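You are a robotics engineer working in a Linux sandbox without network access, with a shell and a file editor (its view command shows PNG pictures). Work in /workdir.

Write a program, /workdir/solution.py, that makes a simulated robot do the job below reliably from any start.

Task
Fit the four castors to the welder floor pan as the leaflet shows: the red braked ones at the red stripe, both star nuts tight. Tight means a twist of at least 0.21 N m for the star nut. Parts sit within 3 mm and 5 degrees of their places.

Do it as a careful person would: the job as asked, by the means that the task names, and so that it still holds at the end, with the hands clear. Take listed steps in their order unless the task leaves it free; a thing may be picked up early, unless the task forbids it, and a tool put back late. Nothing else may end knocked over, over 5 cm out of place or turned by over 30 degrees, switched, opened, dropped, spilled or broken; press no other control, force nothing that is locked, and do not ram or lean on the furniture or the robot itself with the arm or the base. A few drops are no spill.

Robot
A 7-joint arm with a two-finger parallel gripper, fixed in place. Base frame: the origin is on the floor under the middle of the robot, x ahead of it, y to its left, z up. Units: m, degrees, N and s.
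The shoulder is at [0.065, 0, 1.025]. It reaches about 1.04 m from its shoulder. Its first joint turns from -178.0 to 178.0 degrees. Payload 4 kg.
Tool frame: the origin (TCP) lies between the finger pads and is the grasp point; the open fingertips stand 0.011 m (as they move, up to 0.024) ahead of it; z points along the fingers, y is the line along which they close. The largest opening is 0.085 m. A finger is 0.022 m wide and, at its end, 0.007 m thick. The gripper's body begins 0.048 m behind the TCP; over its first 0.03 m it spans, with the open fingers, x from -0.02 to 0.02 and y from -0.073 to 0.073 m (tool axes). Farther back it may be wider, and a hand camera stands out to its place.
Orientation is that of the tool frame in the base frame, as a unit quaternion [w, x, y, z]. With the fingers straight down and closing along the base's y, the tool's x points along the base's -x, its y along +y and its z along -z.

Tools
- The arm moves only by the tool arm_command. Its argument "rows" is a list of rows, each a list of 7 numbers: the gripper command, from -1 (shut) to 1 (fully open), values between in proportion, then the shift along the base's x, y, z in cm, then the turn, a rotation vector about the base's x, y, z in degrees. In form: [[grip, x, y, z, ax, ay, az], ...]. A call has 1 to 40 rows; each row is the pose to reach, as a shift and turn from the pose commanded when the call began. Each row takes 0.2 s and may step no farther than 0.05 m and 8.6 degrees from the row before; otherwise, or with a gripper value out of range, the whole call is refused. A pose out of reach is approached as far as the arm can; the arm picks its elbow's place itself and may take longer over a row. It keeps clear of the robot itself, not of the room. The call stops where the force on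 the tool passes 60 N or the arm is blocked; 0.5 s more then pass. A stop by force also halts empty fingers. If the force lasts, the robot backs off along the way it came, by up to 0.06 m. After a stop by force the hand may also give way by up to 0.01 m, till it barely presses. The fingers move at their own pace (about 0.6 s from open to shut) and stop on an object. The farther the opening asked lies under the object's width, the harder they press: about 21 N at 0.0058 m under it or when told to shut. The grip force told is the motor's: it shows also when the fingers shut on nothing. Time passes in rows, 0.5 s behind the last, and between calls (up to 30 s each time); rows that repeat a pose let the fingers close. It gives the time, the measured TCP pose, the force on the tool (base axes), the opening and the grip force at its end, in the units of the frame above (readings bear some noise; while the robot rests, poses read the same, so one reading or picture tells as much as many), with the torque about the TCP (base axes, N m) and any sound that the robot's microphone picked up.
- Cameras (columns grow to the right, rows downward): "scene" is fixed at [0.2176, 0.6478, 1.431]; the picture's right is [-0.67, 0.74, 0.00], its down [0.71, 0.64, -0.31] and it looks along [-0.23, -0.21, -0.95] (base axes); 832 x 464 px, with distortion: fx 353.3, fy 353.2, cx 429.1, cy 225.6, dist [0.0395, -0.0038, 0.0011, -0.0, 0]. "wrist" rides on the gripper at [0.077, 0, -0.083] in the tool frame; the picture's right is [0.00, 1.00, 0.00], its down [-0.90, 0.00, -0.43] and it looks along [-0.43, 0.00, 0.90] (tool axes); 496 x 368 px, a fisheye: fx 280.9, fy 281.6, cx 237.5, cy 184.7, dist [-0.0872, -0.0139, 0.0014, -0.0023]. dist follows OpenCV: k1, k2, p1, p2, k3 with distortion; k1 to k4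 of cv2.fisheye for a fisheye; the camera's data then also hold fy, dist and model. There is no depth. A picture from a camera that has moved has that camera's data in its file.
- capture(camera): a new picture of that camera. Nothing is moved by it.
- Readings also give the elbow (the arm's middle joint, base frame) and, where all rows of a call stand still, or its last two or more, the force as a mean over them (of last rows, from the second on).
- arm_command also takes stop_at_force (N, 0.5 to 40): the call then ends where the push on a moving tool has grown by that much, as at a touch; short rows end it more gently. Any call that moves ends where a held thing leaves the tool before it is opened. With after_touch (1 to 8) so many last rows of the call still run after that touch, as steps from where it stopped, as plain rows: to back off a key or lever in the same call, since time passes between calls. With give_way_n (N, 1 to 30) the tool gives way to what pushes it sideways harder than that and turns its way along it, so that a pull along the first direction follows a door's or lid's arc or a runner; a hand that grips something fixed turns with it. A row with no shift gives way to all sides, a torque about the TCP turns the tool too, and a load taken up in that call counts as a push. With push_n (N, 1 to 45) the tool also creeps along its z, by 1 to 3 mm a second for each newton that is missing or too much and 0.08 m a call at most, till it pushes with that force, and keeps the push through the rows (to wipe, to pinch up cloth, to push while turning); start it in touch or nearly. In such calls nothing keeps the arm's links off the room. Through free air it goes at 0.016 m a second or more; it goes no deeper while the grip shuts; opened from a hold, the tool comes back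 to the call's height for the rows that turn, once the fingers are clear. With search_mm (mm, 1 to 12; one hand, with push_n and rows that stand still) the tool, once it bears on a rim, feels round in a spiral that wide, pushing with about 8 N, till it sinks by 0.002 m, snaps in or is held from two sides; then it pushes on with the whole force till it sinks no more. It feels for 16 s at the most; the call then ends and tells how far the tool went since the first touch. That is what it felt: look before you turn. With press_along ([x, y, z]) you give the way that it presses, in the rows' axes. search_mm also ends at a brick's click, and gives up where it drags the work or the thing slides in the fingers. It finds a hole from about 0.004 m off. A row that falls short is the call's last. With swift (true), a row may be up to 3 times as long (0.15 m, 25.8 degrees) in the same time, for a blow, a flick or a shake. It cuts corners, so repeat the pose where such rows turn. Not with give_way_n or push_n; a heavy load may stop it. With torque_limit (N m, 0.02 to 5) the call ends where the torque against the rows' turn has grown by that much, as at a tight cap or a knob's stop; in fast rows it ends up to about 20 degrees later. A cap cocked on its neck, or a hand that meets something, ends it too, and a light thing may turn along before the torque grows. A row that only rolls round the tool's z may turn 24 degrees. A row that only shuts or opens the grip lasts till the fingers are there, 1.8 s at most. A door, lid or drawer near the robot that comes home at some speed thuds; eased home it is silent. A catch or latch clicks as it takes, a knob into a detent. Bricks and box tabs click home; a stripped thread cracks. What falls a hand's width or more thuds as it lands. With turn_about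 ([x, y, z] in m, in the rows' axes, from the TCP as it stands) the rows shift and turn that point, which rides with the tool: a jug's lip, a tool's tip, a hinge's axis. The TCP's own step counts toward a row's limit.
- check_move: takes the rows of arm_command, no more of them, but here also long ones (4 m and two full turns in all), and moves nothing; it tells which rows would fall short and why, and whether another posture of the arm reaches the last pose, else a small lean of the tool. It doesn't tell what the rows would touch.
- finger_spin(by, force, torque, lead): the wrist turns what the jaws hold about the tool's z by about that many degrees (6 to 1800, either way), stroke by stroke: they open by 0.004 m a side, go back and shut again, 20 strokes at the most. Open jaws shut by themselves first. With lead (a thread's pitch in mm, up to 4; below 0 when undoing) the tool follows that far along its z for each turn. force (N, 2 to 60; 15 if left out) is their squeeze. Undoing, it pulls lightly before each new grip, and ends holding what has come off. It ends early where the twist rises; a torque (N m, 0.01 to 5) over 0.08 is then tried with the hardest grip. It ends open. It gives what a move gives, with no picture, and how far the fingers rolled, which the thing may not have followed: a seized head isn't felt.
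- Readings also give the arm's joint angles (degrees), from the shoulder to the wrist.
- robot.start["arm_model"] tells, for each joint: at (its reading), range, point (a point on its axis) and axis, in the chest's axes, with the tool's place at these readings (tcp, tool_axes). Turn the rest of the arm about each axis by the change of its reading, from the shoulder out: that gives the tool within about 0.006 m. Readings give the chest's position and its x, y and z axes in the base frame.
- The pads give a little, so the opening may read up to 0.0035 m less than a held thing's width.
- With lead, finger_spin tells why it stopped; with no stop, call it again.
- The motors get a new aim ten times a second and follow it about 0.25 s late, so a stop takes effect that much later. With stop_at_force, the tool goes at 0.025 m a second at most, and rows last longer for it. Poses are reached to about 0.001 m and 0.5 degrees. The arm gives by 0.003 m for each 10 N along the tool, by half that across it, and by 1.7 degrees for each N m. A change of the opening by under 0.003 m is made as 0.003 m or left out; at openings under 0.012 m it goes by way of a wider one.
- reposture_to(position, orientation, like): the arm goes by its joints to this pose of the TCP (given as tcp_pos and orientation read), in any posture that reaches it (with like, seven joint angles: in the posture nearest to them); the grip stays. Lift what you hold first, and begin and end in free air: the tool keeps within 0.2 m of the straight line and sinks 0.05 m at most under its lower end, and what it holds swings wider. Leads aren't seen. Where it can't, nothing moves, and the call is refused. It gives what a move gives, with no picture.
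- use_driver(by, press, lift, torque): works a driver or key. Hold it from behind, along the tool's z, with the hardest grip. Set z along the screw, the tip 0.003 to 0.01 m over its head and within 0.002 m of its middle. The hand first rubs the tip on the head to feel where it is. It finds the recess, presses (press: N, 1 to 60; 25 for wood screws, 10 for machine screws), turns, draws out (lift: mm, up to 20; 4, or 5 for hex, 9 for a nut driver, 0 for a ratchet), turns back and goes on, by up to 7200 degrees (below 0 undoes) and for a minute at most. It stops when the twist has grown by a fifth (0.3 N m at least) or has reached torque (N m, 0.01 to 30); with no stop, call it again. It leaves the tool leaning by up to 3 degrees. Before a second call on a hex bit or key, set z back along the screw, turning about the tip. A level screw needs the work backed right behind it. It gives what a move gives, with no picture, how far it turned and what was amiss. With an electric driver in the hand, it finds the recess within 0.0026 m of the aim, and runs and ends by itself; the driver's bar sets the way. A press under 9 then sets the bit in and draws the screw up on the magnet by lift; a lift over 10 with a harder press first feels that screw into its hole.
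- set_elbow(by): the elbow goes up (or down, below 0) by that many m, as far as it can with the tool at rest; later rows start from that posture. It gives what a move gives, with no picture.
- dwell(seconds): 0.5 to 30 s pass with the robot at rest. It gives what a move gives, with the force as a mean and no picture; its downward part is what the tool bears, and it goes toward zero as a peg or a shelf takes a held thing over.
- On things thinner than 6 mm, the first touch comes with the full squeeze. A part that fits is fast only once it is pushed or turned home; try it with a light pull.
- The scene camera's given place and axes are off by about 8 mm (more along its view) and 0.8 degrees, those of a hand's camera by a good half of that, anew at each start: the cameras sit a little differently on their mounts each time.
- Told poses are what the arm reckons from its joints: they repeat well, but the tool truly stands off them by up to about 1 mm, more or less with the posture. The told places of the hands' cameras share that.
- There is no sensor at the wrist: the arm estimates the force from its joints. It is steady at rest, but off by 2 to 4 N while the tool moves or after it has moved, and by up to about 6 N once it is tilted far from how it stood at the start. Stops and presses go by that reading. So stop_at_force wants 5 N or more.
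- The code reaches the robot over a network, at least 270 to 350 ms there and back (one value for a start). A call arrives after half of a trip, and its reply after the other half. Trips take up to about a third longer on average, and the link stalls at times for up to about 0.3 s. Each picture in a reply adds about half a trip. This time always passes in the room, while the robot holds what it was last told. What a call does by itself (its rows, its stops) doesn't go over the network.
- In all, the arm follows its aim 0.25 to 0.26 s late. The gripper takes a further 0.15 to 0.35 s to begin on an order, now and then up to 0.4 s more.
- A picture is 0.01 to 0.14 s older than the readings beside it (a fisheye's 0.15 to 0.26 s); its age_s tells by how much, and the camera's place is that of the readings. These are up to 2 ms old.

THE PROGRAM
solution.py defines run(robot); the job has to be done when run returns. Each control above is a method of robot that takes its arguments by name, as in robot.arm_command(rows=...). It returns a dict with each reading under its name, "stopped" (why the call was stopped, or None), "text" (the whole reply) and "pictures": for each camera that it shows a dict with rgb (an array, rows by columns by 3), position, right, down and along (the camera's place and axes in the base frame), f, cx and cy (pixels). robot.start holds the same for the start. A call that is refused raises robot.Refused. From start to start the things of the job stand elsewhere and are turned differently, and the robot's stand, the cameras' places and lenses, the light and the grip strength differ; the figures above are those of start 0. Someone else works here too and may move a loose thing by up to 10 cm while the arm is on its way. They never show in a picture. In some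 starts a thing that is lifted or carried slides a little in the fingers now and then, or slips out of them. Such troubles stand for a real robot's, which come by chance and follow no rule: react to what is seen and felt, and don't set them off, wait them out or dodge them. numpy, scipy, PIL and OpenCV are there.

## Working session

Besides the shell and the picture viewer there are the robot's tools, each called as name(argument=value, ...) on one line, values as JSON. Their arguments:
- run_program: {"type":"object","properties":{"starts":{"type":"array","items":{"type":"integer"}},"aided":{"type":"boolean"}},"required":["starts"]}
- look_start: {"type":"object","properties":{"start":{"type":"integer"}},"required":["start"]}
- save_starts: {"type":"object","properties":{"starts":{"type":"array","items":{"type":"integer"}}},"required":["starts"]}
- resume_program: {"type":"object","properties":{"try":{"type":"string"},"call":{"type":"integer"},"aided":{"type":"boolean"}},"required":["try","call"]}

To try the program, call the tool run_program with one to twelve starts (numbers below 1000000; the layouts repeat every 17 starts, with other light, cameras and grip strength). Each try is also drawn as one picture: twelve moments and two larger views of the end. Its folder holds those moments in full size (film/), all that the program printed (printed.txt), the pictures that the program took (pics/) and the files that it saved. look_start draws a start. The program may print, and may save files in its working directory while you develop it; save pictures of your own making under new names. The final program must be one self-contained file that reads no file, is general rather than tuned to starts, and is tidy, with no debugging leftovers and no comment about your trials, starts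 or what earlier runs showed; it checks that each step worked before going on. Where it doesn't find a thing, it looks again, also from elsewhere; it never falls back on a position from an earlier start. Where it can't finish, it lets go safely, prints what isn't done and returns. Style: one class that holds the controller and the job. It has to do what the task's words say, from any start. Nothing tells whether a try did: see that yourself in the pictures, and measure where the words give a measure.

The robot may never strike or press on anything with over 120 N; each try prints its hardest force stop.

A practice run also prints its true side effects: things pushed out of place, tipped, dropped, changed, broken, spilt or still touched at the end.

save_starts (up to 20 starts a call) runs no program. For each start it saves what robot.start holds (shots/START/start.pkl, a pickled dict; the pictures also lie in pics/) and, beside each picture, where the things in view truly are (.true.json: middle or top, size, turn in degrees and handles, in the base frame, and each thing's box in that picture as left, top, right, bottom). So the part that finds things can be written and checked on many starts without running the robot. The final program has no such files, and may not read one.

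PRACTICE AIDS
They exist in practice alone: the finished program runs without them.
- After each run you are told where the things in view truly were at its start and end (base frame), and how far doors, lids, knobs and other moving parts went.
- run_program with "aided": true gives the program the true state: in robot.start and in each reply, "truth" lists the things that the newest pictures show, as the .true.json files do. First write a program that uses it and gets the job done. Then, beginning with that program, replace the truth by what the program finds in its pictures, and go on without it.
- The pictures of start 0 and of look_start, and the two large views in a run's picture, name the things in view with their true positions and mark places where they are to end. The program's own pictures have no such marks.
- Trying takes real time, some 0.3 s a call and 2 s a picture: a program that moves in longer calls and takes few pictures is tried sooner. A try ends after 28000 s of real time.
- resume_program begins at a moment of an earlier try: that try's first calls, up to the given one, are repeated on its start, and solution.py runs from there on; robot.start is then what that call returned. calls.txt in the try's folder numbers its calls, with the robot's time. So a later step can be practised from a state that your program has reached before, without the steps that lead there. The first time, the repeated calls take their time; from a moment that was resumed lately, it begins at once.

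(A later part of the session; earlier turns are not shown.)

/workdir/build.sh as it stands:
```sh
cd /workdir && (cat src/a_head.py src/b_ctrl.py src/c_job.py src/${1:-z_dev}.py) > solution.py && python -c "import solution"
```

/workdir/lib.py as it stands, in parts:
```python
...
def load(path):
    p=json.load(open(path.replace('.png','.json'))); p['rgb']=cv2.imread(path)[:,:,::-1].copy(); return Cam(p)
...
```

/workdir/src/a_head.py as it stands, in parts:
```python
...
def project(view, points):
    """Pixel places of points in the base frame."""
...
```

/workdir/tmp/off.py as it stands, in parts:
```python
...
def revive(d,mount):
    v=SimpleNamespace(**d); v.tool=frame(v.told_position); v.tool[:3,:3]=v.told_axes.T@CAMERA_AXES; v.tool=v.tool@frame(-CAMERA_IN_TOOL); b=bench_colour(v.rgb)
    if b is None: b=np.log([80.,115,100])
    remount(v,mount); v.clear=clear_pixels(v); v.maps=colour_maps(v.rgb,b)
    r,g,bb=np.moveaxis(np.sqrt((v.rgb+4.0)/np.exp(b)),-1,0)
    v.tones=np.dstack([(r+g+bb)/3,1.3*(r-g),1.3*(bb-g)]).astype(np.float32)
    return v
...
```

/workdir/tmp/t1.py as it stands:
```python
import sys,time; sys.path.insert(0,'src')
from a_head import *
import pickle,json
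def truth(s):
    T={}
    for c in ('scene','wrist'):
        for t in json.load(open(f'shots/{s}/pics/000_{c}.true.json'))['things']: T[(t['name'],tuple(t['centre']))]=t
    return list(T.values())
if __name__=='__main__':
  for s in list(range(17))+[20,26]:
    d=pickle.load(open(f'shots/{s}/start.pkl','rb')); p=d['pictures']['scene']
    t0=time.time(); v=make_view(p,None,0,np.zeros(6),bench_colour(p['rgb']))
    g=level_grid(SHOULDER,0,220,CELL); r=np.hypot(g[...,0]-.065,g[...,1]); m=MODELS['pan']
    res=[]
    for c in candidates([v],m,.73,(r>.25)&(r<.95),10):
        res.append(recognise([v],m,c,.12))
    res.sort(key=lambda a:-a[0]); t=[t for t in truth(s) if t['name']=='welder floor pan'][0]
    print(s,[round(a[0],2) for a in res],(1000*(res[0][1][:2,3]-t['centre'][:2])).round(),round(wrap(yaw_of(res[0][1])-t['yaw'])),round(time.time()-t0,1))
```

```bash
cd /workdir && sed -n 320,458p src/a_head.py
```

```text
    names = [piece[0] for piece in model.pieces]
    colours = sorted(set(names) - {"any"})
    slots = np.array([-1] + [colours.index(n) if n != "any" else -1 for n in names])
    middle, slack = poses[0][:3, 3], int(round(span / step))
    z = middle[2] + model.middle
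    extent = max(np.hypot(*piece[1][:, :2].T).max() for piece in model.pieces)
    cells = int((1.1 * extent + 0.8 * model.height) / step) + 4
    grid = level_grid(middle, z, cells + slack, step)
    halo = np.ones((2 * max(2, int(0.003 / step)) + 1,) * 2, np.uint8)
    layers = []
    for view in views:
        pixels = project(view, grid)
        clear = sample(view.clear, pixels)
        maps = [sample(view.maps[c], pixels) for c in colours]
        own = np.max([m for c, m in zip(colours, maps) if c == names[0] or c == model.key], 0)
        signed = np.dstack([(2 * m - 1) * clear for m in maps + [1 - own]])
        layers.append((view, signed, clear, sharpness(view, middle)))
    best = (-1.0, poses[0])
    for pose in poses:
        total, seen = 0.0, 0.0
        for view, signed, clear, weight in layers:
            canvas = draw(view, model, pose, z, cells, step)
            parts = [slots[canvas] == k for k in range(len(colours))]
            parts.append((cv2.dilate(canvas, halo) > 0) & (canvas == 0))
            shares = np.array([p.sum() for p in parts]) + 1.0
            template = np.dstack(parts).astype(np.float32) / np.float32(np.sqrt(shares) * np.sqrt(shares).sum())
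            total = total + weight * cv2.matchTemplate(signed, template, cv2.TM_CCORR)
            seen = seen + weight * cv2.matchTemplate(clear, template.sum(-1), cv2.TM_CCORR)
        scores = total / np.maximum(seen, 0.5 * max(layer[3] for layer in layers))
        row, column = np.unravel_index(np.argmax(scores), scores.shape)
        if scores[row, column] > best[0]:
            best = (float(scores[row, column]), shifted(pose, [(column - slack) * step, (row - slack) * step, 0]))
    return best


def turns_of(pose, angles):
    return [frame(pose[:3, 3], angle) @ shifted(pose, -pose[:3, 3]) for angle in angles]


def best_views(views, point, count):
    """The views that show the point best."""
    patch = level_grid(point, point[2], 2, 0.012)
    worth = [sample(v.clear, project(v, patch)).mean() ** 3 * sharpness(v, point) for v in views]
    order = np.argsort(worth)[::-1][:count]
    return [views[k] for k in order if worth[k] > 0.15 * max(worth)]


def recognise(views, model, pose, span):
    """Matches a model of unknown turn near a place: coarsely, then finely."""
    step = model.blob / 9 if model.period else 0.001
    if model is MODELS["pan"]:
        step = 0.005
    _, pose = match(views, model, turns_of(pose, np.arange(0, model.period or 1, 10)), span, step)
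    return match(views, model, turns_of(pose, np.arange(-8, 9, 2) if model.period else [0]), 3 * step, step / 2)


def edge_points(view, model, pose):
    """The model's edge samples as the view shows them, in the model's frame.

    Of a wall that faces the camera, the upper or the lower edge may show: both are listed, as twins."""
    x, y, nx, ny, low, high = model.edges.T
    eye = place(np.linalg.inv(pose), view.position)
    low = np.where(nx * (eye[0] - x) + ny * (eye[1] - y) > 0, low, high)
    upper, lower, walls = np.c_[x, y, high], np.c_[x, y, low], np.flatnonzero(low < high)
    numbers = np.r_[np.arange(len(x)), walls]
    return np.vstack([upper, lower[walls]]), np.vstack([lower, upper[walls]]), numbers


def find_edges(view, model, pose, span):
    """For each edge sample, the nearest strong colour step across it, within span pixels."""
    points, twins, numbers = edge_points(view, model, pose)
    normals = np.c_[model.edges[numbers, 2:4], 0 * numbers]
    pixels = project(view, place(pose, points))
    along = project(view, place(pose, points + 1e-4 * np.cross(UP, normals))) - pixels
    along /= np.linalg.norm(along, axis=1, keepdims=True)
    across = np.c_[-along[:, 1], along[:, 0]]
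    offsets = np.arange(-span - 1.25, span + 1.3, 0.25)
    line = pixels[:, None] + across[:, None] * offsets[None, :, None]
    profile = sum(sample(view.tones, line + k * along[:, None], cv2.INTER_CUBIC) for k in (-0.8, 0, 0.8)) / 3
    steps = np.linalg.norm(profile[:, 6:] - profile[:, :-6], axis=-1)
    offsets = offsets[3:-3]
    peak = np.argmax((steps * np.exp(-0.5 * (offsets / (1.2 * span)) ** 2))[:, 2:-2], 1) + 2
    before, at, after = (steps[np.arange(len(peak)), peak + k] for k in (-2, 0, 2))
    bend = np.minimum(before - 2 * at + after, -1e-6)
    offset = offsets[peak] + 0.5 * np.clip(0.5 * (before - after) / bend, -1, 1)
    shown = sample(view.clear, line).min(1) > 0.5
    for screen in solids(model, pose)[model.screens]:
        higher = screen[:, 2].max() - pose[2, 3] > points[:, 2] + 0.002
        for probe in (points + 0.0012 * normals, points + 0.0002 * normals):
            shown &= ~higher | (sample(cover(view, [screen]), project(view, place(pose, probe))[None])[0] < 0.5)
    good = shown & (at > 0.06) & (at >= before) & (at >= after)
    return SimpleNamespace(view=view, points=np.stack([points[good], twins[good]]), across=across[good],
                           pixels=(pixels + across * offset[:, None])[good], weights=ramp(at[good], 0.0, 0.25),
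                           numbers=numbers[good], shown=len(set(numbers[shown])))


def edge_errors(found, pose):
    own, twin = ((project(found.view, place(pose, found.points)) - found.pixels) * found.across).sum(-1)
    return np.where(np.abs(own) < np.abs(twin), own, twin) * found.weights


def cover(view, pieces):
    """1 where the view shows any of the given point sets' hulls."""
    canvas = np.zeros(view.rgb.shape[:2], np.uint8)
    for points in pieces:
        cv2.fillConvexPoly(canvas, cv2.convexHull(np.rint(project(view, points)).astype(np.int32)), 1)
    return canvas.astype(np.float32)


def solids(model, pose):
    return [place(pose, piece[1]) for piece in model.pieces]


def without(view, pieces):
    """The view with these solids blanked out."""
    blank = cv2.dilate(cover(view, pieces), np.ones((5, 5), np.uint8))
    return SimpleNamespace(**{**vars(view), "clear": view.clear * (1 - blank)})


def nudged(pose, change):
    """The pose moved (m) and turned (radians) in its own axes."""
    step = frame(change[:3])
    step[:3, :3] = Rotation.from_rotvec(change[3:]).as_matrix()
    return pose @ step


def fit(views, model, pose, spread, spans=(4, 2.5, 1.5, 1.2)):
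    """Fits a model's edges; spread is the doubt about x, y, z (mm) and the three turns (degrees).

    Gives the pose, the share of the edge samples in view that agree with it, and their number."""
    spread = np.r_[np.multiply(spread[:3], MM), np.radians(spread[3:])]
    change = np.zeros(6)
    for span in spans:
        now = nudged(pose, change * spread)
        found = [find_edges(view, model, now, span) for view in views]

        def errors(values):
            tried = nudged(pose, values * spread)
            pixels = np.concatenate([edge_errors(f, tried) for f in found]) / (0.3 * span)
```

```bash
cd /workdir && sed -n 1,260p src/c_job.py
```

```text
    def find_pan(self):
        """Looks for the pan with the scene camera and, failing that, with both cameras from elsewhere."""
        views = [self.view_of("scene", self.robot.capture(camera="scene")["pictures"]["scene"])]
        self.pan = self.spot_pan(views)
        grid, green = mosaic(views, "green", self.bench)
        middle = grid[(green > 0.6) & (np.linalg.norm(grid[..., :2] - SHOULDER[:2], axis=-1) < 0.75)].mean(0)
        for aside in (0, -0.2, 0.2):
            if self.pan is None:
                views = [self.look_from(aimed(middle + aside * direction(azimuth(middle) + 90), 0.38, 0, 25)),
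                         self.view_of("scene", self.robot.capture(camera="scene")["pictures"]["scene"])]
                self.pan = self.spot_pan(views)
        if self.pan is None:
            raise RuntimeError("the pan was not found")

    def survey(self):
        """Finds the pan, calibrates the camera on it, and maps the bench round it."""
        self.find_pan()
        middle = self.pan[:3, 3]
        views = [self.look_from(aimed(middle, distance, twist, lean)) for distance, twist, lean in (
            (0.30, 130, 5), (0.24, 60, 0), (0.38, 0, 25), (0.20, 0, 25), (0.24, -60, 0), (0.30, -130, 5))]
        views += self.side_views(1)
        self.calibrate(views)
        self.take_stock(views)
        self.calibrated = True

    def side_views(self, spread):
        middle = self.pan[:3, 3]
        outward, left = direction(azimuth(middle)), direction(azimuth(middle) + 90)
        return [self.look_from(aimed(middle + a * outward + spread * b * left, 0.33, 0, 25))
                for a, b in ((-0.16, -0.18), (-0.08, 0.2))]

    def look_round(self, spread):
        """Looks at the pan and the bench afresh, beginning with the place where the hand is."""
        here = at_height(self.tool, self.bench)[:3, 3]
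        self.move(drawn_in(at_height(self.tool, max(self.tool[2, 3], self.bench + 0.2))), pace=0.02)
        views = [self.look_from(aimed(here, 0.3, 0, 20))]
        views += [self.look_from(aimed(self.pan[:3, 3], 0.33, twist, lean)) for twist, lean in ((60, 5), (-60, 5), (0, 25))]
        if not self.track_pan(views[-1]):
            self.pan = recognise(views[1:], MODELS["pan"], self.pan, 0.13)[1]
            if not (self.track_pan(views[-1]) or self.track_pan(views[-2])):
                raise RuntimeError("the pan was lost from sight")
        views += self.side_views(spread)
        self.take_stock(views)

    def take_stock(self, views):
        """Finds the loose parts, and the heights of all else that stands on the bench."""
        self.top, ends, self.bare, across = bench_plan(views, self.bench)
        self.loose = []
        for name in CASTORS + ("clamp bar", "washer rest", "star nut"):
            self.search(name, views)
        self.find_washers(views)
        strange = self.top & ~self.bare & (grown(relief(self.known()), 0.025) == 0)
        strange = ndimage.binary_opening(strange)
        behind, rise = strange, np.zeros(strange.shape)
        for step in range(30):
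            behind = behind & ndimage.shift(strange, step * across[1::-1], order=0)
            rise += 2 * CELL * behind
        self.strange = np.where(ends, 2.0, strange * (self.bench + np.maximum(rise, 0.035))).astype(np.float32)

    def lying(self, name):
        return [part for part in self.loose if part.name == name]

    def missing(self, name):
        """How many parts of a kind are not accounted for."""
        parts = self.loose + self.fitted + [self.held] * bool(self.held)
        return (1 if name == "washer rest" else 2) - sum(part.name == name for part in parts)

    def known(self, *but):
        """The solids of the pan and of the parts on and round it."""
        loose = [part for part in self.loose if not any(part is other for other in but)]
        return (solids(MODELS["pan"], self.pan) + self.on_pan(*but)
                + [s for part in loose for s in solids(MODELS[part.name], part.pose)])

    def on_pan(self, *but):
        fitted = [part for part in self.fitted if not any(part is other for other in but)]
        return [s for part in fitted for s in solids(MODELS[part.name], self.pan @ part.seat)]

    def is_decoy(self, name, pose):
        """Whether a close look has twice shown that there is no such part here."""
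        return sum(kind == name and apart(pose, other) < 0.015 for kind, other in self.misses) >= 2

    def search(self, name, views):
        """Adds parts of this kind that the views show, on the bench or on the pan, to the loose ones."""
        model, missing, found = MODELS[name], self.missing(name), []
        heights = relief(self.known())
        inland = (ndimage.binary_erosion if name in CASTORS else ndimage.binary_dilation)(self.top, iterations=2)
        doubt = np.maximum(np.linalg.norm(bench_grid(self.bench) - self.pan[:3, 3], axis=-1) - 0.36, 0)
        guesses = candidates(views, model, self.bench, inland & (heights == 0), 18, 2 * doubt) if missing else []
        if self.calibrated and missing and name != "washer rest":
            pan_top = self.pan[2, 3] + PAN_TOP
            guesses += candidates(views, model, pan_top, np.abs(heights - pan_top) < 0.001, 6)
        for guess in guesses:
            sure = [pose for score, pose in found if score > 0.62]
            if len(sure) >= missing:
                break
            if any(apart(guess, pose) < 0.4 * model.blob + 0.6 * model.height for pose in sure):
                continue
            seeing = best_views(views, guess[:3, 3] + model.middle * UP, 3)
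            score, pose = recognise(seeing, model, guess, 0.03 if name in CASTORS else 0.016)
            score -= 0.8 * at_cells(doubt, pose[:3, 3])
            taken = [p for _, p in found] + [part.pose for part in self.loose]
            taken += [self.pan @ part.seat for part in self.fitted]
            alone = all(apart(pose, other) > 0.02 for other in taken)
            if score > 0.42 and alone and at_cells(inland, pose[:3, 3]) and not self.is_decoy(name, pose):
                found.append((score, pose))
        found.sort(key=lambda entry: -entry[0])
        self.loose += [SimpleNamespace(name=name, pose=pose, score=score) for score, pose in found[:missing]]

    def posts(self):
        """Where washers lie on their rest."""
        return [rest.pose @ frame((side * REST_SPAN, 0, REST_TOP)) for rest in self.lying("washer rest") for side in (-1, 1)]

    def rests(self, part):
        return any(np.linalg.norm(part.pose[:3, 3] - post[:3, 3]) < 0.01 for post in self.posts())

    def find_washers(self, views):
        found = [match(best_views(views, post[:3, 3], 3), MODELS["washer"], [post], 0.006, 0.001)
                 for post in self.posts() if not self.is_decoy("washer", post)]
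        for score, pose in sorted(found, key=lambda entry: -entry[0])[:self.on_rest]:
            self.loose.append(SimpleNamespace(name="washer", pose=pose, score=score))
        self.search("washer", views)

    def locate(self, view, name, pose, span):
        """Measures a part at a known height near a pose; None if the view does not show it there."""
        model, was = MODELS[name], pose
        turns = np.arange(-12, 13, 3) if model.period else [0]
        score, pose = match([view], model, turns_of(pose, turns), span, 0.001)
        pose, share, count = fit([view], model, pose, (2, 2, 0.02, 0.02, 0.02, 3 if model.period else 0.02),
                                 spans=(2.5, 1.5, 1.2))
        self.log("measure", view, name, pose, score, share, count, was)
        return frame(pose[:3, 3], yaw_of(pose)) if min(score, share) > 0.35 and score + share > 1.05 else None

    def track_pan(self, view):
        """Measures the pan afresh, past the parts that hide it."""
        model = MODELS["pan"]
        view = without(view, self.on_pan())
        score, rough = match([view], model, turns_of(self.pan, (-2, 0, 2)), 0.012, 0.002)
        fits = [fit([view], model, start, (3, 3, 1.5, 0.15, 0.15, 1.5)) for start in (self.pan, rough)]
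        pose, share, count = max(fits, key=lambda entry: entry[2])
        self.log("pan", view, "pan", pose, score, share, count, self.pan)
        if share < 0.55 or count < 40:
            return False
        self.pan = frame(pose[:3, 3], yaw_of(pose))
        return True

    def track_hold(self, view):
        """Checks that the part is still held, and follows it if it has slid in the fingers."""
        part = self.held
        model, was = MODELS[part.name], self.tool @ part.hold
        if not self.holding():
            raise RuntimeError(f"the {part.name} left the fingers")
        turn = 1 if model.period else 0.02
        pose, share, count = fit([view], model, was, (0.4, 0.4, 0.02, 0.1, 0.1, turn), spans=(2, 1.5, 1.2))
        fits = [(pose, share, count)]
        if share < 0.6 or apart(pose, was) > 0.0007:
            slid = max((fit([view], model, shifted(was, -drop * MM * UP), (0.3, 0.3, 1, 0.1, 0.1, turn), spans=(2, 1.5, 1.2))
                        for drop in np.arange(-3, 13, 1.5)), key=lambda entry: entry[2])
            if slid[1] > 0.6 and slid[2] > max(30, count if share >= 0.6 else 1.3 * count):
                pose, share, count = slid
        self.log("hold", view, part.name, pose, fits[0][1], share, count, was)
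        part.hold = np.linalg.inv(self.tool) @ pose

    def holding(self):
        return self.held is not None and abs(self.opening - self.held.width) < 0.004

    # ------------------------------------------------------------ planning

    def obstacles(self, *but):
        """Height maps of all that the hand may meet, grown by more and more, each with a price."""
        heights = np.maximum(self.strange, relief(self.known(*but)))
        return [(grown(heights, by), price) for by, price in ((0, 40), (0.005, 3), (0.01, 1.2), (0.02, 0.4))]

    def awkwardness(self, tool, points, obstacles, hover=HOVER):
        """The cost of working at a pose: none in easy reach and free air, infinite out of reach."""
        reach, twist = stretch(shifted(tool, hover * UP)), abs(twist_of(tool))
        if reach > WRIST_RANGE[1] or stretch(tool) < WRIST_RANGE[0] or twist > 160:
            return np.inf
        points = place(tool, points)
        high = points[:, 2] - self.bench
        if high.min() < -0.001 or high[np.linalg.norm(points - tool[:3, 3], axis=1) > 0.07].min() < 0.02:
            return np.inf
        cost = 3 * ramp(twist, 50, 160) ** 2 + ramp(reach, 0.69, WRIST_RANGE[1])
        return cost + next((price for heights, price in obstacles if (points[:, 2] < at_cells(heights, points)).any()), 0)

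    def room_under(self, pose):
        """How far the bench or the pan lies under a part."""
        x, y, z = place(np.linalg.inv(self.pan), pose[:3, 3])
        return z - PAN_TOP if abs(x) < 0.13 and abs(y) < 0.1 else pose[2, 3] - self.bench

    def plan(self, part, start, goals, obstacles, steady=True):
        """The cheapest way to take a part from the start to one of the goals."""
        best, shapes = SimpleNamespace(cost=30.0, grip=None), {}
        for grip in grips(part.name, self.room_under(start)):
            if grip.cost >= best.cost or (steady and not grip.steady):
                continue
            if grip.width not in shapes:
                shapes[grip.width] = np.vstack([hand_points(grip.width), hand_points(grip.width + PLAY)])
            points = shapes[grip.width]
            cost = grip.cost + self.awkwardness(start @ grip.tool, points, obstacles)
            for goal in goals if cost < best.cost else []:
                total = cost + self.awkwardness(shifted(goal @ grip.tool, 0.007 * UP), points, obstacles)
                if total < best.cost:
                    best = SimpleNamespace(cost=total, grip=grip, goal=goal, part=part)
        return best

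    def free_seats(self, name):
        taken = [part.seat for part in self.fitted if part.name == name]
        return [seat for seat in seats(name) if all(apart(seat, other) > 0.01 for other in taken)]

    def spare_spot(self, near, obstacles):
        """A roomy place on the bench, in easy reach."""
        room = ndimage.distance_transform_edt(self.top & (obstacles[0][0] == 0)) * CELL
        grid = bench_grid(self.bench)
        reach = np.linalg.norm(grid[..., :2] - SHOULDER[:2], axis=-1)
        worth = np.minimum(room, 0.09) - 0.5 * np.maximum(np.abs(reach - 0.52) - 0.08, 0)
        return grid.reshape(-1, 3)[np.argmax(worth - 0.02 * np.linalg.norm(grid - near[:3, 3], axis=-1))]

    def plan_fitting(self, part):
        """Straight to a free seat if the arm can do so at ease, else by way of a spot on the bench."""
        obstacles = self.obstacles(part)
        goals = [self.pan @ pose for seat in self.free_seats(part.name) for pose in alike(part.name, seat)]
        best = self.plan(part, part.pose, goals, obstacles)
        best.seat = np.linalg.inv(self.pan) @ best.goal if best.grip else None
        if best.cost > 7:
            spot = self.spare_spot(part.pose, obstacles)
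            for yaw in range(0, 360, 30):
                first = self.plan(part, part.pose, [frame(spot, yaw)], obstacles, steady=False)
                if first.cost + 2 < best.cost:
                    first.cost += 2 + self.plan(part, frame(spot, yaw), goals, obstacles).cost
                    first.seat = None
                    best = min(best, first, key=lambda way: way.cost)
        return best

    # ------------------------------------------------------------ handling

    def cruising(self, tool):
        """The pose raised until the hand and what it holds pass over all the parts."""
        points = place(tool, hand_points(self.opening))
        if self.held:
            points = np.vstack([points] + solids(MODELS[self.held.name], tool @ self.held.hold))
        return drawn_in(shifted(tool, max(0, self.bench + CRUISE - points[:, 2].min()) * UP), WRIST_RANGE[1])

    def travel(self, target):
        """Goes to above the target at cruising height; long turns are made in the middle of the reach."""
        stops = [self.tool, target]
        if abs(twist_of(target) - twist_of(self.tool)) > 50:
            hub = SHOULDER + 0.5 * direction(azimuth(self.pan[:3, 3]))
            stops[1:1] = [swung(pose, np.r_[hub[:2], pose[2, 3]]) for pose in stops]
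        for stop in map(self.cruising, stops):
            if not self.move(stop, pace=0.03):
                raise RuntimeError(f"the arm did not get through ({self.reply['stopped']})")
            self.raise_elbow()

    def pick(self, part, grip):
        self.width = grip.width + PLAY
        above = shifted(part.pose @ grip.tool, HOVER * UP)
        self.travel(above)
        self.move(above, rest=2)
        pose = self.locate(self.look(), part.name, part.pose, 0.01)
        if pose is None:
```

```bash
cd /workdir && sed -n 260,490p src/c_job.py; cat src/z_dev.py src/z_exp.py; cat tmp/ed.py tmp/off.py
```

```text
        if pose is None:
            self.misses.append((part.name, part.pose))
            raise RuntimeError(f"the {part.name} is not where it was")
        part.pose, target = pose, pose @ grip.tool
        self.move(shifted(target, 0.04 * UP))
        if not self.move(target, pace=0.005, rest=1, stop_at_force=10):
            raise RuntimeError(f"the fingers met something on the way to the {part.name}")
        self.settle(target)
        self.jaws(0.0)
        self.send([self.tool] * 2)
        if abs(self.opening - grip.width) > 0.004:
            raise RuntimeError(f"the fingers missed the {part.name}")
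        view, model = self.look(), MODELS[part.name]
        pose, share, count = fit([view], model, part.pose, (1.5, 1.5, 0.02, 0.02, 0.02, 2 if model.period else 0.02))
        self.log("grasp", view, part.name, pose, self.opening, share, count, part.pose)
        part.hold, part.width = np.linalg.inv(self.tool) @ pose, self.opening
        self.loose = [other for other in self.loose if other is not part]
        self.held = part
        self.on_rest -= self.rests(part)
        if not self.move(shifted(self.tool, 0.03 * UP), pace=0.01):
            raise RuntimeError(f"the {part.name} could not be lifted ({self.reply['stopped']})")

    def carrying_to(self, pose):
        """The tool pose that brings the held part to this pose."""
        tool = pose @ np.linalg.inv(self.held.hold)
        tool = tool_frame(tool[:3, 3], yaw_of(tool), lean_of(tool))
        return shifted(tool, pose[:3, 3] - (tool @ self.held.hold)[:3, 3])

    def height_over(self, pose):
        return (self.tool @ self.held.hold)[2, 3] - pose[2, 3]

    def let_go(self):
        self.jaws(self.opening + PLAY)
        self.send([self.tool])
        self.held = None
        self.move(shifted(self.tool, HOVER * UP), pace=0.015, rest=2)

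    def set_down(self, pose):
        part = self.held
        self.travel(self.carrying_to(pose))
        self.send([self.tool] * 2)
        self.track_hold(self.look())
        self.move(self.carrying_to(shifted(pose, 0.025 * UP)))
        self.move(self.carrying_to(shifted(pose, -0.001 * UP)), pace=0.002, stop_at_force=7)
        self.let_go()
        part.pose = pose
        self.loose.append(part)
        self.on_rest += self.rests(part)

    def put_by(self):
        """Sets the held part down where it can be taken afresh: a washer on its rest, all else on the bench."""
        spots = [self.spare_spot(self.tool, self.obstacles())]
        if self.held.name == "washer":
            spots[:0] = [post[:3, 3] for post in self.posts() if all(apart(post, w.pose) > 0.02 for w in self.lying("washer"))]
        self.set_down(frame(spots[0], yaw_of(tool_frame(spots[0], azimuth(spots[0]) - 180) @ self.held.hold)))

    def line_up(self, seat, entry):
        """Brings the held part to just over its pins or stud, measuring it and the pan on the way."""
        self.travel(self.carrying_to(self.pan @ seat))
        self.send([self.tool] * 2)
        for clearance in (0.008, 0.002):
            view = self.look()
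            self.track_hold(view)
            if not self.track_pan(self.past_hand(view)):
                raise RuntimeError("the pan is not where it was")
            above = self.carrying_to(shifted(self.pan @ seat, (entry + clearance) * UP))
            self.move(at_height(above, self.tool[2, 3]))
            self.move(above, pace=0.01, rest=2)
        self.settle(above)

    def put_on(self, seat):
        """Lowers the held part on to its pins or stud, feeling for them if need be, and lets go once it is down."""
        part = self.held
        entry = PIN if part.name in CASTORS else STUD_TOP - seat[2, 3]
        for _ in range(3):
            self.line_up(seat, entry)
            goal = self.pan @ seat
            end = {"washer": max(0.0, -self.room_in_fingers()), "star nut": THREAD}.get(part.name, 0.0)
            self.move(self.carrying_to(shifted(goal, (end - (0.001 if end else 0.008)) * UP)), pace=0.001, stop_at_force=7)
            print(part.name, "down: height", round(self.height_over(goal) / MM, 1), "end", round(end / MM, 1), bool(self.reply["stopped"]))
            if self.holding() and self.height_over(goal) > end + 0.002:
                self.send([self.tool] * 5, push_n=8, search_mm=3, press_along=[0, 0, -1])
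                print("SEARCHED", part.name, round(self.height_over(goal) / MM, 1), self.reply["stopped"])
            if not self.holding() or self.height_over(goal) < end + 0.003:
                break
            self.move(shifted(self.tool, 0.012 * UP), pace=0.005)
        else:
            raise RuntimeError(f"the {part.name} does not go on")
        self.let_go()
        part.seat, part.tight = seat, False
        self.fitted.append(part)
        if not self.sits(self.look(), part, THREAD * (part.name == "star nut")):
            self.fitted.pop()
            raise RuntimeError(f"the {part.name} does not sit in its place")

    def room_in_fingers(self):
        """The height of the fingertips' lowest point over the held part's underside."""
        tips = place(self.tool, np.array([(x, 0, fingertip(self.opening)) for x in (-0.011, 0.011)]))
        return tips[:, 2].min() - (self.tool @ self.held.hold)[2, 3]

    def sits(self, view, part, raised=0.0):
        """Whether the view shows a fitted part at its seat."""
        self.track_pan(view)
        model, expected = MODELS[part.name], shifted(self.pan @ part.seat, raised * UP)
        pose, share, count = fit([view], model, expected, (2, 2, 0.02, 0.02, 0.02, 3 if model.period else 0.02))
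        self.log("sits", view, part.name, pose, 0, share, count, expected)
        return share > 0.45 and apart(pose, expected) < 0.002 and abs(wrap(yaw_of(pose) - yaw_of(expected))) < 3

    # ------------------------------------------------------------ tightening

    def round_nut(self, nut, grip, heading):
        return frame((self.pan @ nut.seat)[:3, 3], heading) @ grip

    def plan_strokes(self, nut):
        """The least leaning grip with which a stroke is in reach and in the clear, and the stroke's first heading."""
        stack = [part for part in self.fitted if apart(part.seat, nut.seat) < 0.01]
        obstacles = self.obstacles(*stack)
        points = np.vstack([hand_points(WIDTHS["star nut"] + extra) for extra in (0, NUT_PLAY)])
        headings = azimuth((self.pan @ nut.seat)[:3, 3]) - 180 + np.arange(120, -121, -TURN_STEP)
        ways = []
        for grip in map(turning_grip, range(0, 41, 5)):
            costs = [self.awkwardness(self.round_nut(nut, grip, heading), points, obstacles, 0.02) for heading in headings]
            worst = ndimage.maximum_filter1d(costs, round(SWEEP / TURN_STEP) + 1, mode="constant", cval=np.inf)
            worst += lean_of(grip) / 15 + np.abs(headings - headings.mean()) / 300
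            ways.append((worst.min(), grip, headings[worst.argmin()] + SWEEP / 2))
        cost, grip, first = min(ways, key=lambda way: way[0])
        print("strokes: cost", round(cost, 1), "lean", round(lean_of(grip)), "twist", round(first - SWEEP / 2 - headings.mean()))
        if cost > 30:
            raise RuntimeError("there is no room to turn the star nut")
        return grip, first

    def twist_felt(self, nut):
        """The torque on the hand about the nut's axis."""
        arm = self.tool[:3, 3] - (self.pan @ nut.seat)[:3, 3]
        return (self.reply["ft_torque"] + np.cross(arm, self.reply["ft_force"]))[2]

    def stroke(self, nut, grip, first, last, press):
        """Swings back, grips the nut as hard as the hand can, turns it and lets go. Gives the torque at the end."""
        def arc(start, end, sink):
            steps = np.linspace(0, 1, int(abs(end - start) / TURN_STEP) + 2)[1:]
            return [shifted(self.round_nut(nut, grip, start + k * (end - start)), sink(k) * UP) for k in steps]
        lead = PITCH * (first - last) / 360 + press
        back = arc(first + wrap(yaw_of(self.tool) - first), first, lambda k: k * lead)
        back += back[-1:]
        forth = back[-1:] * 2 + arc(first, last, lambda k: (1 - k) * lead)
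        self.send(back + forth, [self.width] * len(back) + [0.0] * len(forth))
        if self.reply["stopped"] or abs(self.opening - WIDTHS["star nut"]) > 0.004:
            raise RuntimeError(f"the star nut could not be turned ({self.reply['stopped']})")
        borne = self.twist_felt(nut)
        self.jaws(self.width)
        return borne - self.twist_felt(nut)

    def tighten(self, nut):
        """Runs the nut down and goes on until it has repeatedly borne more than the torque asked."""
        grip, first = self.plan_strokes(nut)
        self.width = WIDTHS["star nut"] + NUT_PLAY
        self.travel(self.round_nut(nut, grip, first))
        self.move(shifted(self.round_nut(nut, grip, first), 0.035 * UP), pace=0.02)
        if not self.move(self.round_nut(nut, grip, first), pace=0.005, stop_at_force=10):
            raise RuntimeError("the fingers met something on the way to the star nut")
        felt = np.zeros(5)
        for count in range(int(1.4 * 360 * THREAD / PITCH / SWEEP)):
            if count % 6 == 5:
                self.raise_elbow()
                if not self.track_pan(self.look()):
                    raise RuntimeError("the pan is not where it was")
            short = 8 * (count % 3) * (felt.max() > 0.15)       # ends the strokes on different parts of the lobes
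            felt = np.r_[felt[1:], self.stroke(nut, grip, first, first - SWEEP + short, 0.001 * (count < 4))]
            print("felt %.2f" % felt[-1])
            if (felt > TIGHT + 0.02).sum() >= 2 and np.maximum(felt - 0.15, 0).sum() > 0.35:
                break
        else:
            raise RuntimeError("the star nut does not get tight")
        print("TURNED", count * SWEEP, felt.round(2))
        self.move(shifted(self.tool, HOVER * UP), pace=0.015, rest=2)
        nut.tight = self.sits(self.look(), nut)
        if not nut.tight:
            raise RuntimeError("the star nut is stiff but not down")

    # ------------------------------------------------------------ the job

    def fit_one(self, name):
        """Takes the handiest part of a kind to its seat, or to a spot from where it gets there."""
        if not self.lying(name):
            raise RuntimeError(f"no {name} was found")
        way = min(map(self.plan_fitting, self.lying(name)), key=lambda way: way.cost)
        if way.grip is None:
            raise RuntimeError(f"no {name} can be reached")
        print(name, "cost", round(way.cost, 1), "lean", round(lean_of(way.grip.tool)), "twists",
              round(twist_of(way.part.pose @ way.grip.tool)), round(twist_of(way.goal @ way.grip.tool)),
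              "staged" * (way.seat is None))
        self.pick(way.part, way.grip)
        if way.seat is None:
            self.set_down(way.goal)
        else:
            self.put_on(way.seat)

    def slack_nuts(self):
        return [part for part in self.fitted if part.name == "star nut" and not part.tight]

    def left_to_do(self):
        return ([f"fit a {name}" for name in ORDER for _ in self.free_seats(name)]
                + ["tighten a star nut"] * len(self.slack_nuts() + self.free_seats("star nut")))

    def recover(self, setbacks):
        """After a setback: frees the hand, and finds out how things stand."""
        if not self.holding():
            self.held = None
            self.jaws(max(self.opening, WIDTHS["washer"]) + PLAY / 2)
        self.look_round(1 + 0.4 * (setbacks % 3 == 2))
        if self.held:
            self.put_by()

    def work(self):
        setbacks, astray = 0, False
        while self.left_to_do() and setbacks < MOST_SETBACKS:
            try:
                if not self.calibrated:
                    self.survey()
                elif astray:
                    self.recover(setbacks)
                elif self.slack_nuts():
                    self.tighten(self.slack_nuts()[0])
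                else:
                    self.fit_one(next(name for name in ORDER if self.free_seats(name)))
                astray = False
            except (RuntimeError, self.robot.Refused) as problem:
                print("SETBACK", round(self.reply["time_s"]), problem)
                setbacks, astray = setbacks + 1, True
        self.move(drawn_in(shifted(self.tool, 0.08 * UP)))
        print("NOT DONE: " + ", ".join(self.left_to_do()) if self.left_to_do() else "DONE")


class Spy:
    def __init__(self, robot):
        self._r, self.truth = robot, None

    def __getattr__(self, name):
        thing = getattr(self._r, name)
        if name in ("start", "Refused"):
            return thing

        def call(**args):
            reply = thing(**args)
            if name == "capture":
                self.truth = reply.get("truth")
            if reply.get("stopped") and "changed by as much" not in reply["stopped"]:
                print("  stop:", round(reply["time_s"]), reply["stopped"][:110])
            sounds = [l for l in reply["text"].split("\n") if "sound" in l or "heard" in l]
            if sounds:
                print("  sound:", round(reply.get("time_s", 0)), sounds)
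            return reply
        return call


class Dev(CastorFitter):
    count = 0

    def log(self, what, view, name, pose, score, share, count, was):
        import pickle
        d = np.linalg.inv(was) @ pose
        d_world = (pose[:3, 3] - was[:3, 3]) / MM
        Dev.count += 1
        t = self.robot.truth
        t = (t["things"] if isinstance(t, dict) else t) or []
        true_name, dz = {"pan": ("welder floor pan", .0265), "washer": ("wide washer", .001), "clamp bar": (name, .0085),
                         "star nut": (name, .0065)}.get(name, (name, .0025))
        near = sorted((x for x in t if x["name"] == true_name), key=lambda x: np.linalg.norm(x["centre"] - pose[:3, 3]))
        err = f"err {((pose[:3, 3] + dz * UP - near[0]['centre']) / MM).round(1)}" if near else ""
        print(f"  {Dev.count} t{self.reply['time_s']:.0f} {what} {name[:6]} sc {score:.3f} sh {share:.2f} n {count} d {d_world.round(1)} {yaw_of(d):.1f} {err}")
        pickle.dump(dict(what=what, name=name, pose=pose, was=was, mount=self.mount, pan=self.pan, truth=t,
                         view={k: v for k, v in vars(view).items() if k not in ("maps", "tones", "clear")}),
                    open(f"v{Dev.count:03d}.pkl", "wb"))

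    def take_stock(self, views):
        import pickle
        pickle.dump(dict(mount=self.mount, pan=self.pan, truth=self.robot.truth, fitted=self.fitted, views=[{k: v for k, v in vars(w).items()
                    if k not in ("maps", "tones", "clear")} for w in views]), open(f"survey{Dev.count or ''}.pkl", "wb"))
        super().take_stock(views)
        print("stock", Dev.count, [(p.name[:6], round(getattr(p, "score", 0), 2)) for p in self.loose])


def run(robot):
    import contextlib, traceback
    with open("log.txt", "w", buffering=1) as out, contextlib.redirect_stdout(out):
        try:
            Dev(Spy(robot)).work()
        except Exception:
            print("CRASH", traceback.format_exc())
    print(" | ".join(l.strip()[:60] for l in open("log.txt") if l.startswith(("SETBACK", "CRASH", "DONE", "NOT")))[:300])


class Spy:
    def __init__(self, robot):
        self._r, self.truth = robot, None

    def __getattr__(self, name):
        thing = getattr(self._r, name)
        if name in ("start", "Refused"):
            return thing

        def call(**args):
            reply = thing(**args)
            if name == "capture":
                self.truth = reply.get("truth")
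            if reply.get("stopped") and "changed by as much" not in reply["stopped"]:
                print("  stop:", round(reply["time_s"]), reply["stopped"][:110])
            sounds = [l for l in reply["text"].split("\n") if "sound" in l or "heard" in l]
            if sounds:
                print("  sound:", round(reply.get("time_s", 0)), sounds)
            return reply
        return call


class Dev(CastorFitter):
    count = 0

    def log(self, what, view, name, pose, score, share, count, was):
        import pickle
        d = np.linalg.inv(was) @ pose
        d_world = (pose[:3, 3] - was[:3, 3]) / MM
        Dev.count += 1
        t = self.robot.truth
        t = (t["things"] if isinstance(t, dict) else t) or []
        true_name, dz = {"pan": ("welder floor pan", .0265), "washer": ("wide washer", .001), "clamp bar": (name, .0085),
                         "star nut": (name, .0065)}.get(name, (name, .0025))
        near = sorted((x for x in t if x["name"] == true_name), key=lambda x: np.linalg.norm(x["centre"] - pose[:3, 3]))
        err = f"err {((pose[:3, 3] + dz * UP - near[0]['centre']) / MM).round(1)}" if near else ""
        print(f"  {Dev.count} t{self.reply['time_s']:.0f} {what} {name[:6]} sc {score:.3f} sh {share:.2f} n {count} d {d_world.round(1)} {yaw_of(d):.1f} {err}")
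        pickle.dump(dict(what=what, name=name, pose=pose, was=was, mount=self.mount, pan=self.pan, truth=t,
                         view={k: v for k, v in vars(view).items() if k not in ("maps", "tones", "clear")}),
                    open(f"v{Dev.count:03d}.pkl", "wb"))

    def take_stock(self, views):
        import pickle
        pickle.dump(dict(mount=self.mount, pan=self.pan, truth=self.robot.truth, fitted=self.fitted, views=[{k: v for k, v in vars(w).items()
                    if k not in ("maps", "tones", "clear")} for w in views]), open(f"survey{Dev.count or ''}.pkl", "wb"))
        super().take_stock(views)
        print("stock", Dev.count, [(p.name[:6], round(getattr(p, "score", 0), 2)) for p in self.loose])



def run(robot):
    import contextlib, traceback, pickle, random
    with open("log.txt", "w", buffering=1) as out, contextlib.redirect_stdout(out):
      try:
        f = Dev(Spy(robot)); f.survey()
        rng = random.Random(int(f.pan[0, 3] * 1e6))
        kinds = CASTORS if KIND(f) else ORDER[2:]
        if not KIND(f):
            for name in CASTORS * 2:
                f.fit_one(name)
        n = 0
        for name in kinds * (6 if KIND(f) else 4):
            if not f.lying(name): continue
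            way = min(map(f.plan_fitting, f.lying(name)), key=lambda way: way.cost)
            if way.grip is None: continue
            part = way.part
            try:
                f.pick(part, way.grip)
                f.move(f.cruising(f.tool))
                goal = f.cruising(f.carrying_to(way.goal))
                poses = f.line(goal, f.turn_to(goal), 0.03)
                k = rng.randrange(len(poses)) if rng.random() < .7 else len(poses) - 1
                poses = poses[:k + 3] + poses[:k + 3][-1:] * 2
                f.send(poses[-1:] * 0 + poses, [0.0] * max(k - 1, 0) + [f.opening + 0.004] * 40)
            except RuntimeError as e:
                print("SETBACK", e); f.held = None; f.jaws(0.07); f.move(drawn_in(shifted(f.tool, 0.1 * UP))); f.loose = [p for p in f.loose if p is not part]; continue
            here = at_height(f.tool @ part.hold, f.bench)[:3, 3]
            f.held = None; f.jaws(0.06)
            wide = f.look_from(f.cruising(aimed(here, 0.3, 0, 20)))
            tn = {"washer": "wide washer"}.get(name, name)
            t = f.robot.truth; t = t["things"] if isinstance(t, dict) else t
            others = [p.pose for p in f.loose if p.name == name] + [f.pan @ p.seat for p in f.fitted if p.name == name]
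            mine = sorted((x for x in t if x["name"] == tn and all(np.hypot(*(o[:2, 3] - x["centre"][:2])) > .01 for o in others)), key=lambda x: np.linalg.norm(x["centre"] - here))
            if not mine:
                print("DROP", name, "gone"); continue
            x = mine[0]; c = np.array(x["centre"])
            views = [f.look_from(f.cruising(aimed(c, 0.22, tw, le))) for tw, le in ((0, 25), (70, 0), (-70, 0))]
            t = f.robot.truth; t = t["things"] if isinstance(t, dict) else t
            n += 1
            print("DROP", n, name[:6], "off %.0f" % (np.hypot(*(c - here)[:2]) / MM), "foot %.0f" % ((x["foot_top_z"][0] - .73) / MM), "tilt", x["tilt"], "in pan", (place(np.linalg.inv(f.pan), c) / MM).round()[:2])
            pickle.dump(dict(name=name, mount=f.mount, pan=f.pan, bench=f.bench, x=x, truth=t, here=here, fitted=f.fitted, loose=f.loose, top=f.top,
                             views=[{k: v for k, v in vars(w).items() if k not in ("maps", "tones", "clear")} for w in [wide] + views]), open(f"drop{n:02d}.pkl", "wb"))
            if x["tilt"] < 2 and name != "washer":
                part.pose = frame([c[0], c[1], x["foot_top_z"][0] - .73 + f.bench], x["yaw"] + 90 * (name == "clamp bar"))
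                f.loose.append(part)
            else:
                f.strange = np.maximum(f.strange, relief([c + box((-30, 30), (-30, 30), (0, 50 * (name in CASTORS) + 10))]))
      except Exception:
        print("CRASH", traceback.format_exc())
    print("".join(l for l in open("log.txt") if l.startswith(("CRASH",)))[:300])


def KIND(f):
    return f.pan[1, 3] > 0.5
def sub(path, pairs):
    s=open(path).read()
    for old,new in pairs:
        assert s.count(old)==1,(s.count(old),old)
        s=s.replace(old,new)
    open(path,'w').write(s)
def between(path,a,b):
    s=open(path).read(); i=s.index(a); return s[i:s.index(b,i)]
A,B,C='/workdir/src/a_head.py','/workdir/src/b_ctrl.py','/workdir/src/c_job.py'
import sys,time; sys.path.insert(0,'/workdir/src'); sys.path.insert(0,'/workdir'); sys.path.insert(0,'/workdir/tmp')
from a_head import *
import pickle,json
from t1 import truth
from lib import grid as tile, save
def revive(d,mount):
    v=SimpleNamespace(**d); v.tool=frame(v.told_position); v.tool[:3,:3]=v.told_axes.T@CAMERA_AXES; v.tool=v.tool@frame(-CAMERA_IN_TOOL); b=bench_colour(v.rgb)
    if b is None: b=np.log([80.,115,100])
    remount(v,mount); v.clear=clear_pixels(v); v.maps=colour_maps(v.rgb,b)
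    r,g,bb=np.moveaxis(np.sqrt((v.rgb+4.0)/np.exp(b)),-1,0)
    v.tones=np.dstack([(r+g+bb)/3,1.3*(r-g),1.3*(bb-g)]).astype(np.float32)
    return v
def survey(s,run='007'):
    d=pickle.load(open(f'/workdir/runs/{run}_start{s}/survey.pkl','rb'))
    return d['mount'],d['pan'],[revive(w,d['mount']) for w in d['views']]
def overlay(v,model,pose,scale=3,half=None,col=(255,0,255)):
    im=cv2.resize(v.rgb,None,fx=scale,fy=scale,interpolation=cv2.INTER_CUBIC)
    p,_,_=edge_points(v,model,pose); px=(project(v,place(pose,p))+.5)*scale-.5
    for x,y in px: cv2.circle(im,(int(round(x)),int(round(y))),1,col,-1) if half is None else cv2.circle(im,(int(round(x)),int(round(y))),0,col,-1)
    if half:
        c=px.mean(0); im=cv2.getRectSubPix(im,(2*half,2*half),(float(round(c[0]))-.5,float(round(c[1]))-.5))
    return im
```

```bash
cd /workdir && sh build.sh && cat > tmp/t19.py <<'E'
from off import *
import glob
ims=[]
for f in sys.argv[2:]:
    r,n=f.split(':')
    d=pickle.load(open(f'/workdir/runs/017_start{r}/drop{int(n):02d}.pkl','rb'))
    print(f,d['x'])
    for w in d['views'][1:]:
        v=revive(w,d['mount'])
        c=project(v,np.array(d['x']['centre']))
        h=int(sys.argv[1])
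        ims.append(cv2.resize(cv2.getRectSubPix(v.rgb,(2*h,2*h),(float(c[0]),float(c[1]))),(260,260),interpolation=cv2.INTER_CUBIC))
rows=[np.hstack(ims[i:i+6]+[np.zeros_like(ims[0])]*(6-len(ims[i:i+6]))) for i in range(0,len(ims),6)]
cv2.imwrite('/workdir/tmp/m.png',np.vstack(rows)[...,::-1])
E
cd tmp && python t19.py 80 30:1 30:2 30:3 30:4 32:1 32:2 32:3 32:4
```

```text
30:1 {'name': 'braked castor', 'centre': [0.419, 0.526, 0.752], 'size': [0.05, 0.05, 0.005], 'yaw': 23.0, 'tilt': 0, 'foot_top_z': [0.75, 0.755]}
30:2 {'name': 'plain castor', 'centre': [0.366, 0.509, 0.754], 'size': [0.05, 0.05, 0.005], 'yaw': -111.0, 'tilt': 3, 'foot_top_z': [0.75, 0.758]}
30:3 {'name': 'braked castor', 'centre': [0.38, 0.656, 0.758], 'size': [0.05, 0.05, 0.005], 'yaw': 39.0, 'tilt': 12, 'foot_top_z': [0.75, 0.765]}
30:4 {'name': 'plain castor', 'centre': [0.626, 0.32, 0.754], 'size': [0.05, 0.05, 0.005], 'yaw': 2.0, 'tilt': 69, 'foot_top_z': [0.73, 0.779]}
32:1 {'name': 'braked castor', 'centre': [0.43, 0.28, 0.754], 'size': [0.05, 0.05, 0.005], 'yaw': -156.0, 'tilt': 108, 'foot_top_z': [0.729, 0.778]}
32:2 {'name': 'plain castor', 'centre': [0.338, 0.393, 0.754], 'size': [0.05, 0.05, 0.005], 'yaw': -133.0, 'tilt': 69, 'foot_top_z': [0.73, 0.778]}
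32:3 {'name': 'braked castor', 'centre': [0.314, 0.624, 0.757], 'size': [0.05, 0.05, 0.005], 'yaw': 166.0, 'tilt': 7, 'foot_top_z': [0.75, 0.764]}
32:4 {'name': 'plain castor', 'centre': [0.665, 0.478, 0.755], 'size': [0.05, 0.05, 0.005], 'yaw': -148.0, 'tilt': 98, 'foot_top_z': [0.73, 0.78]}
```

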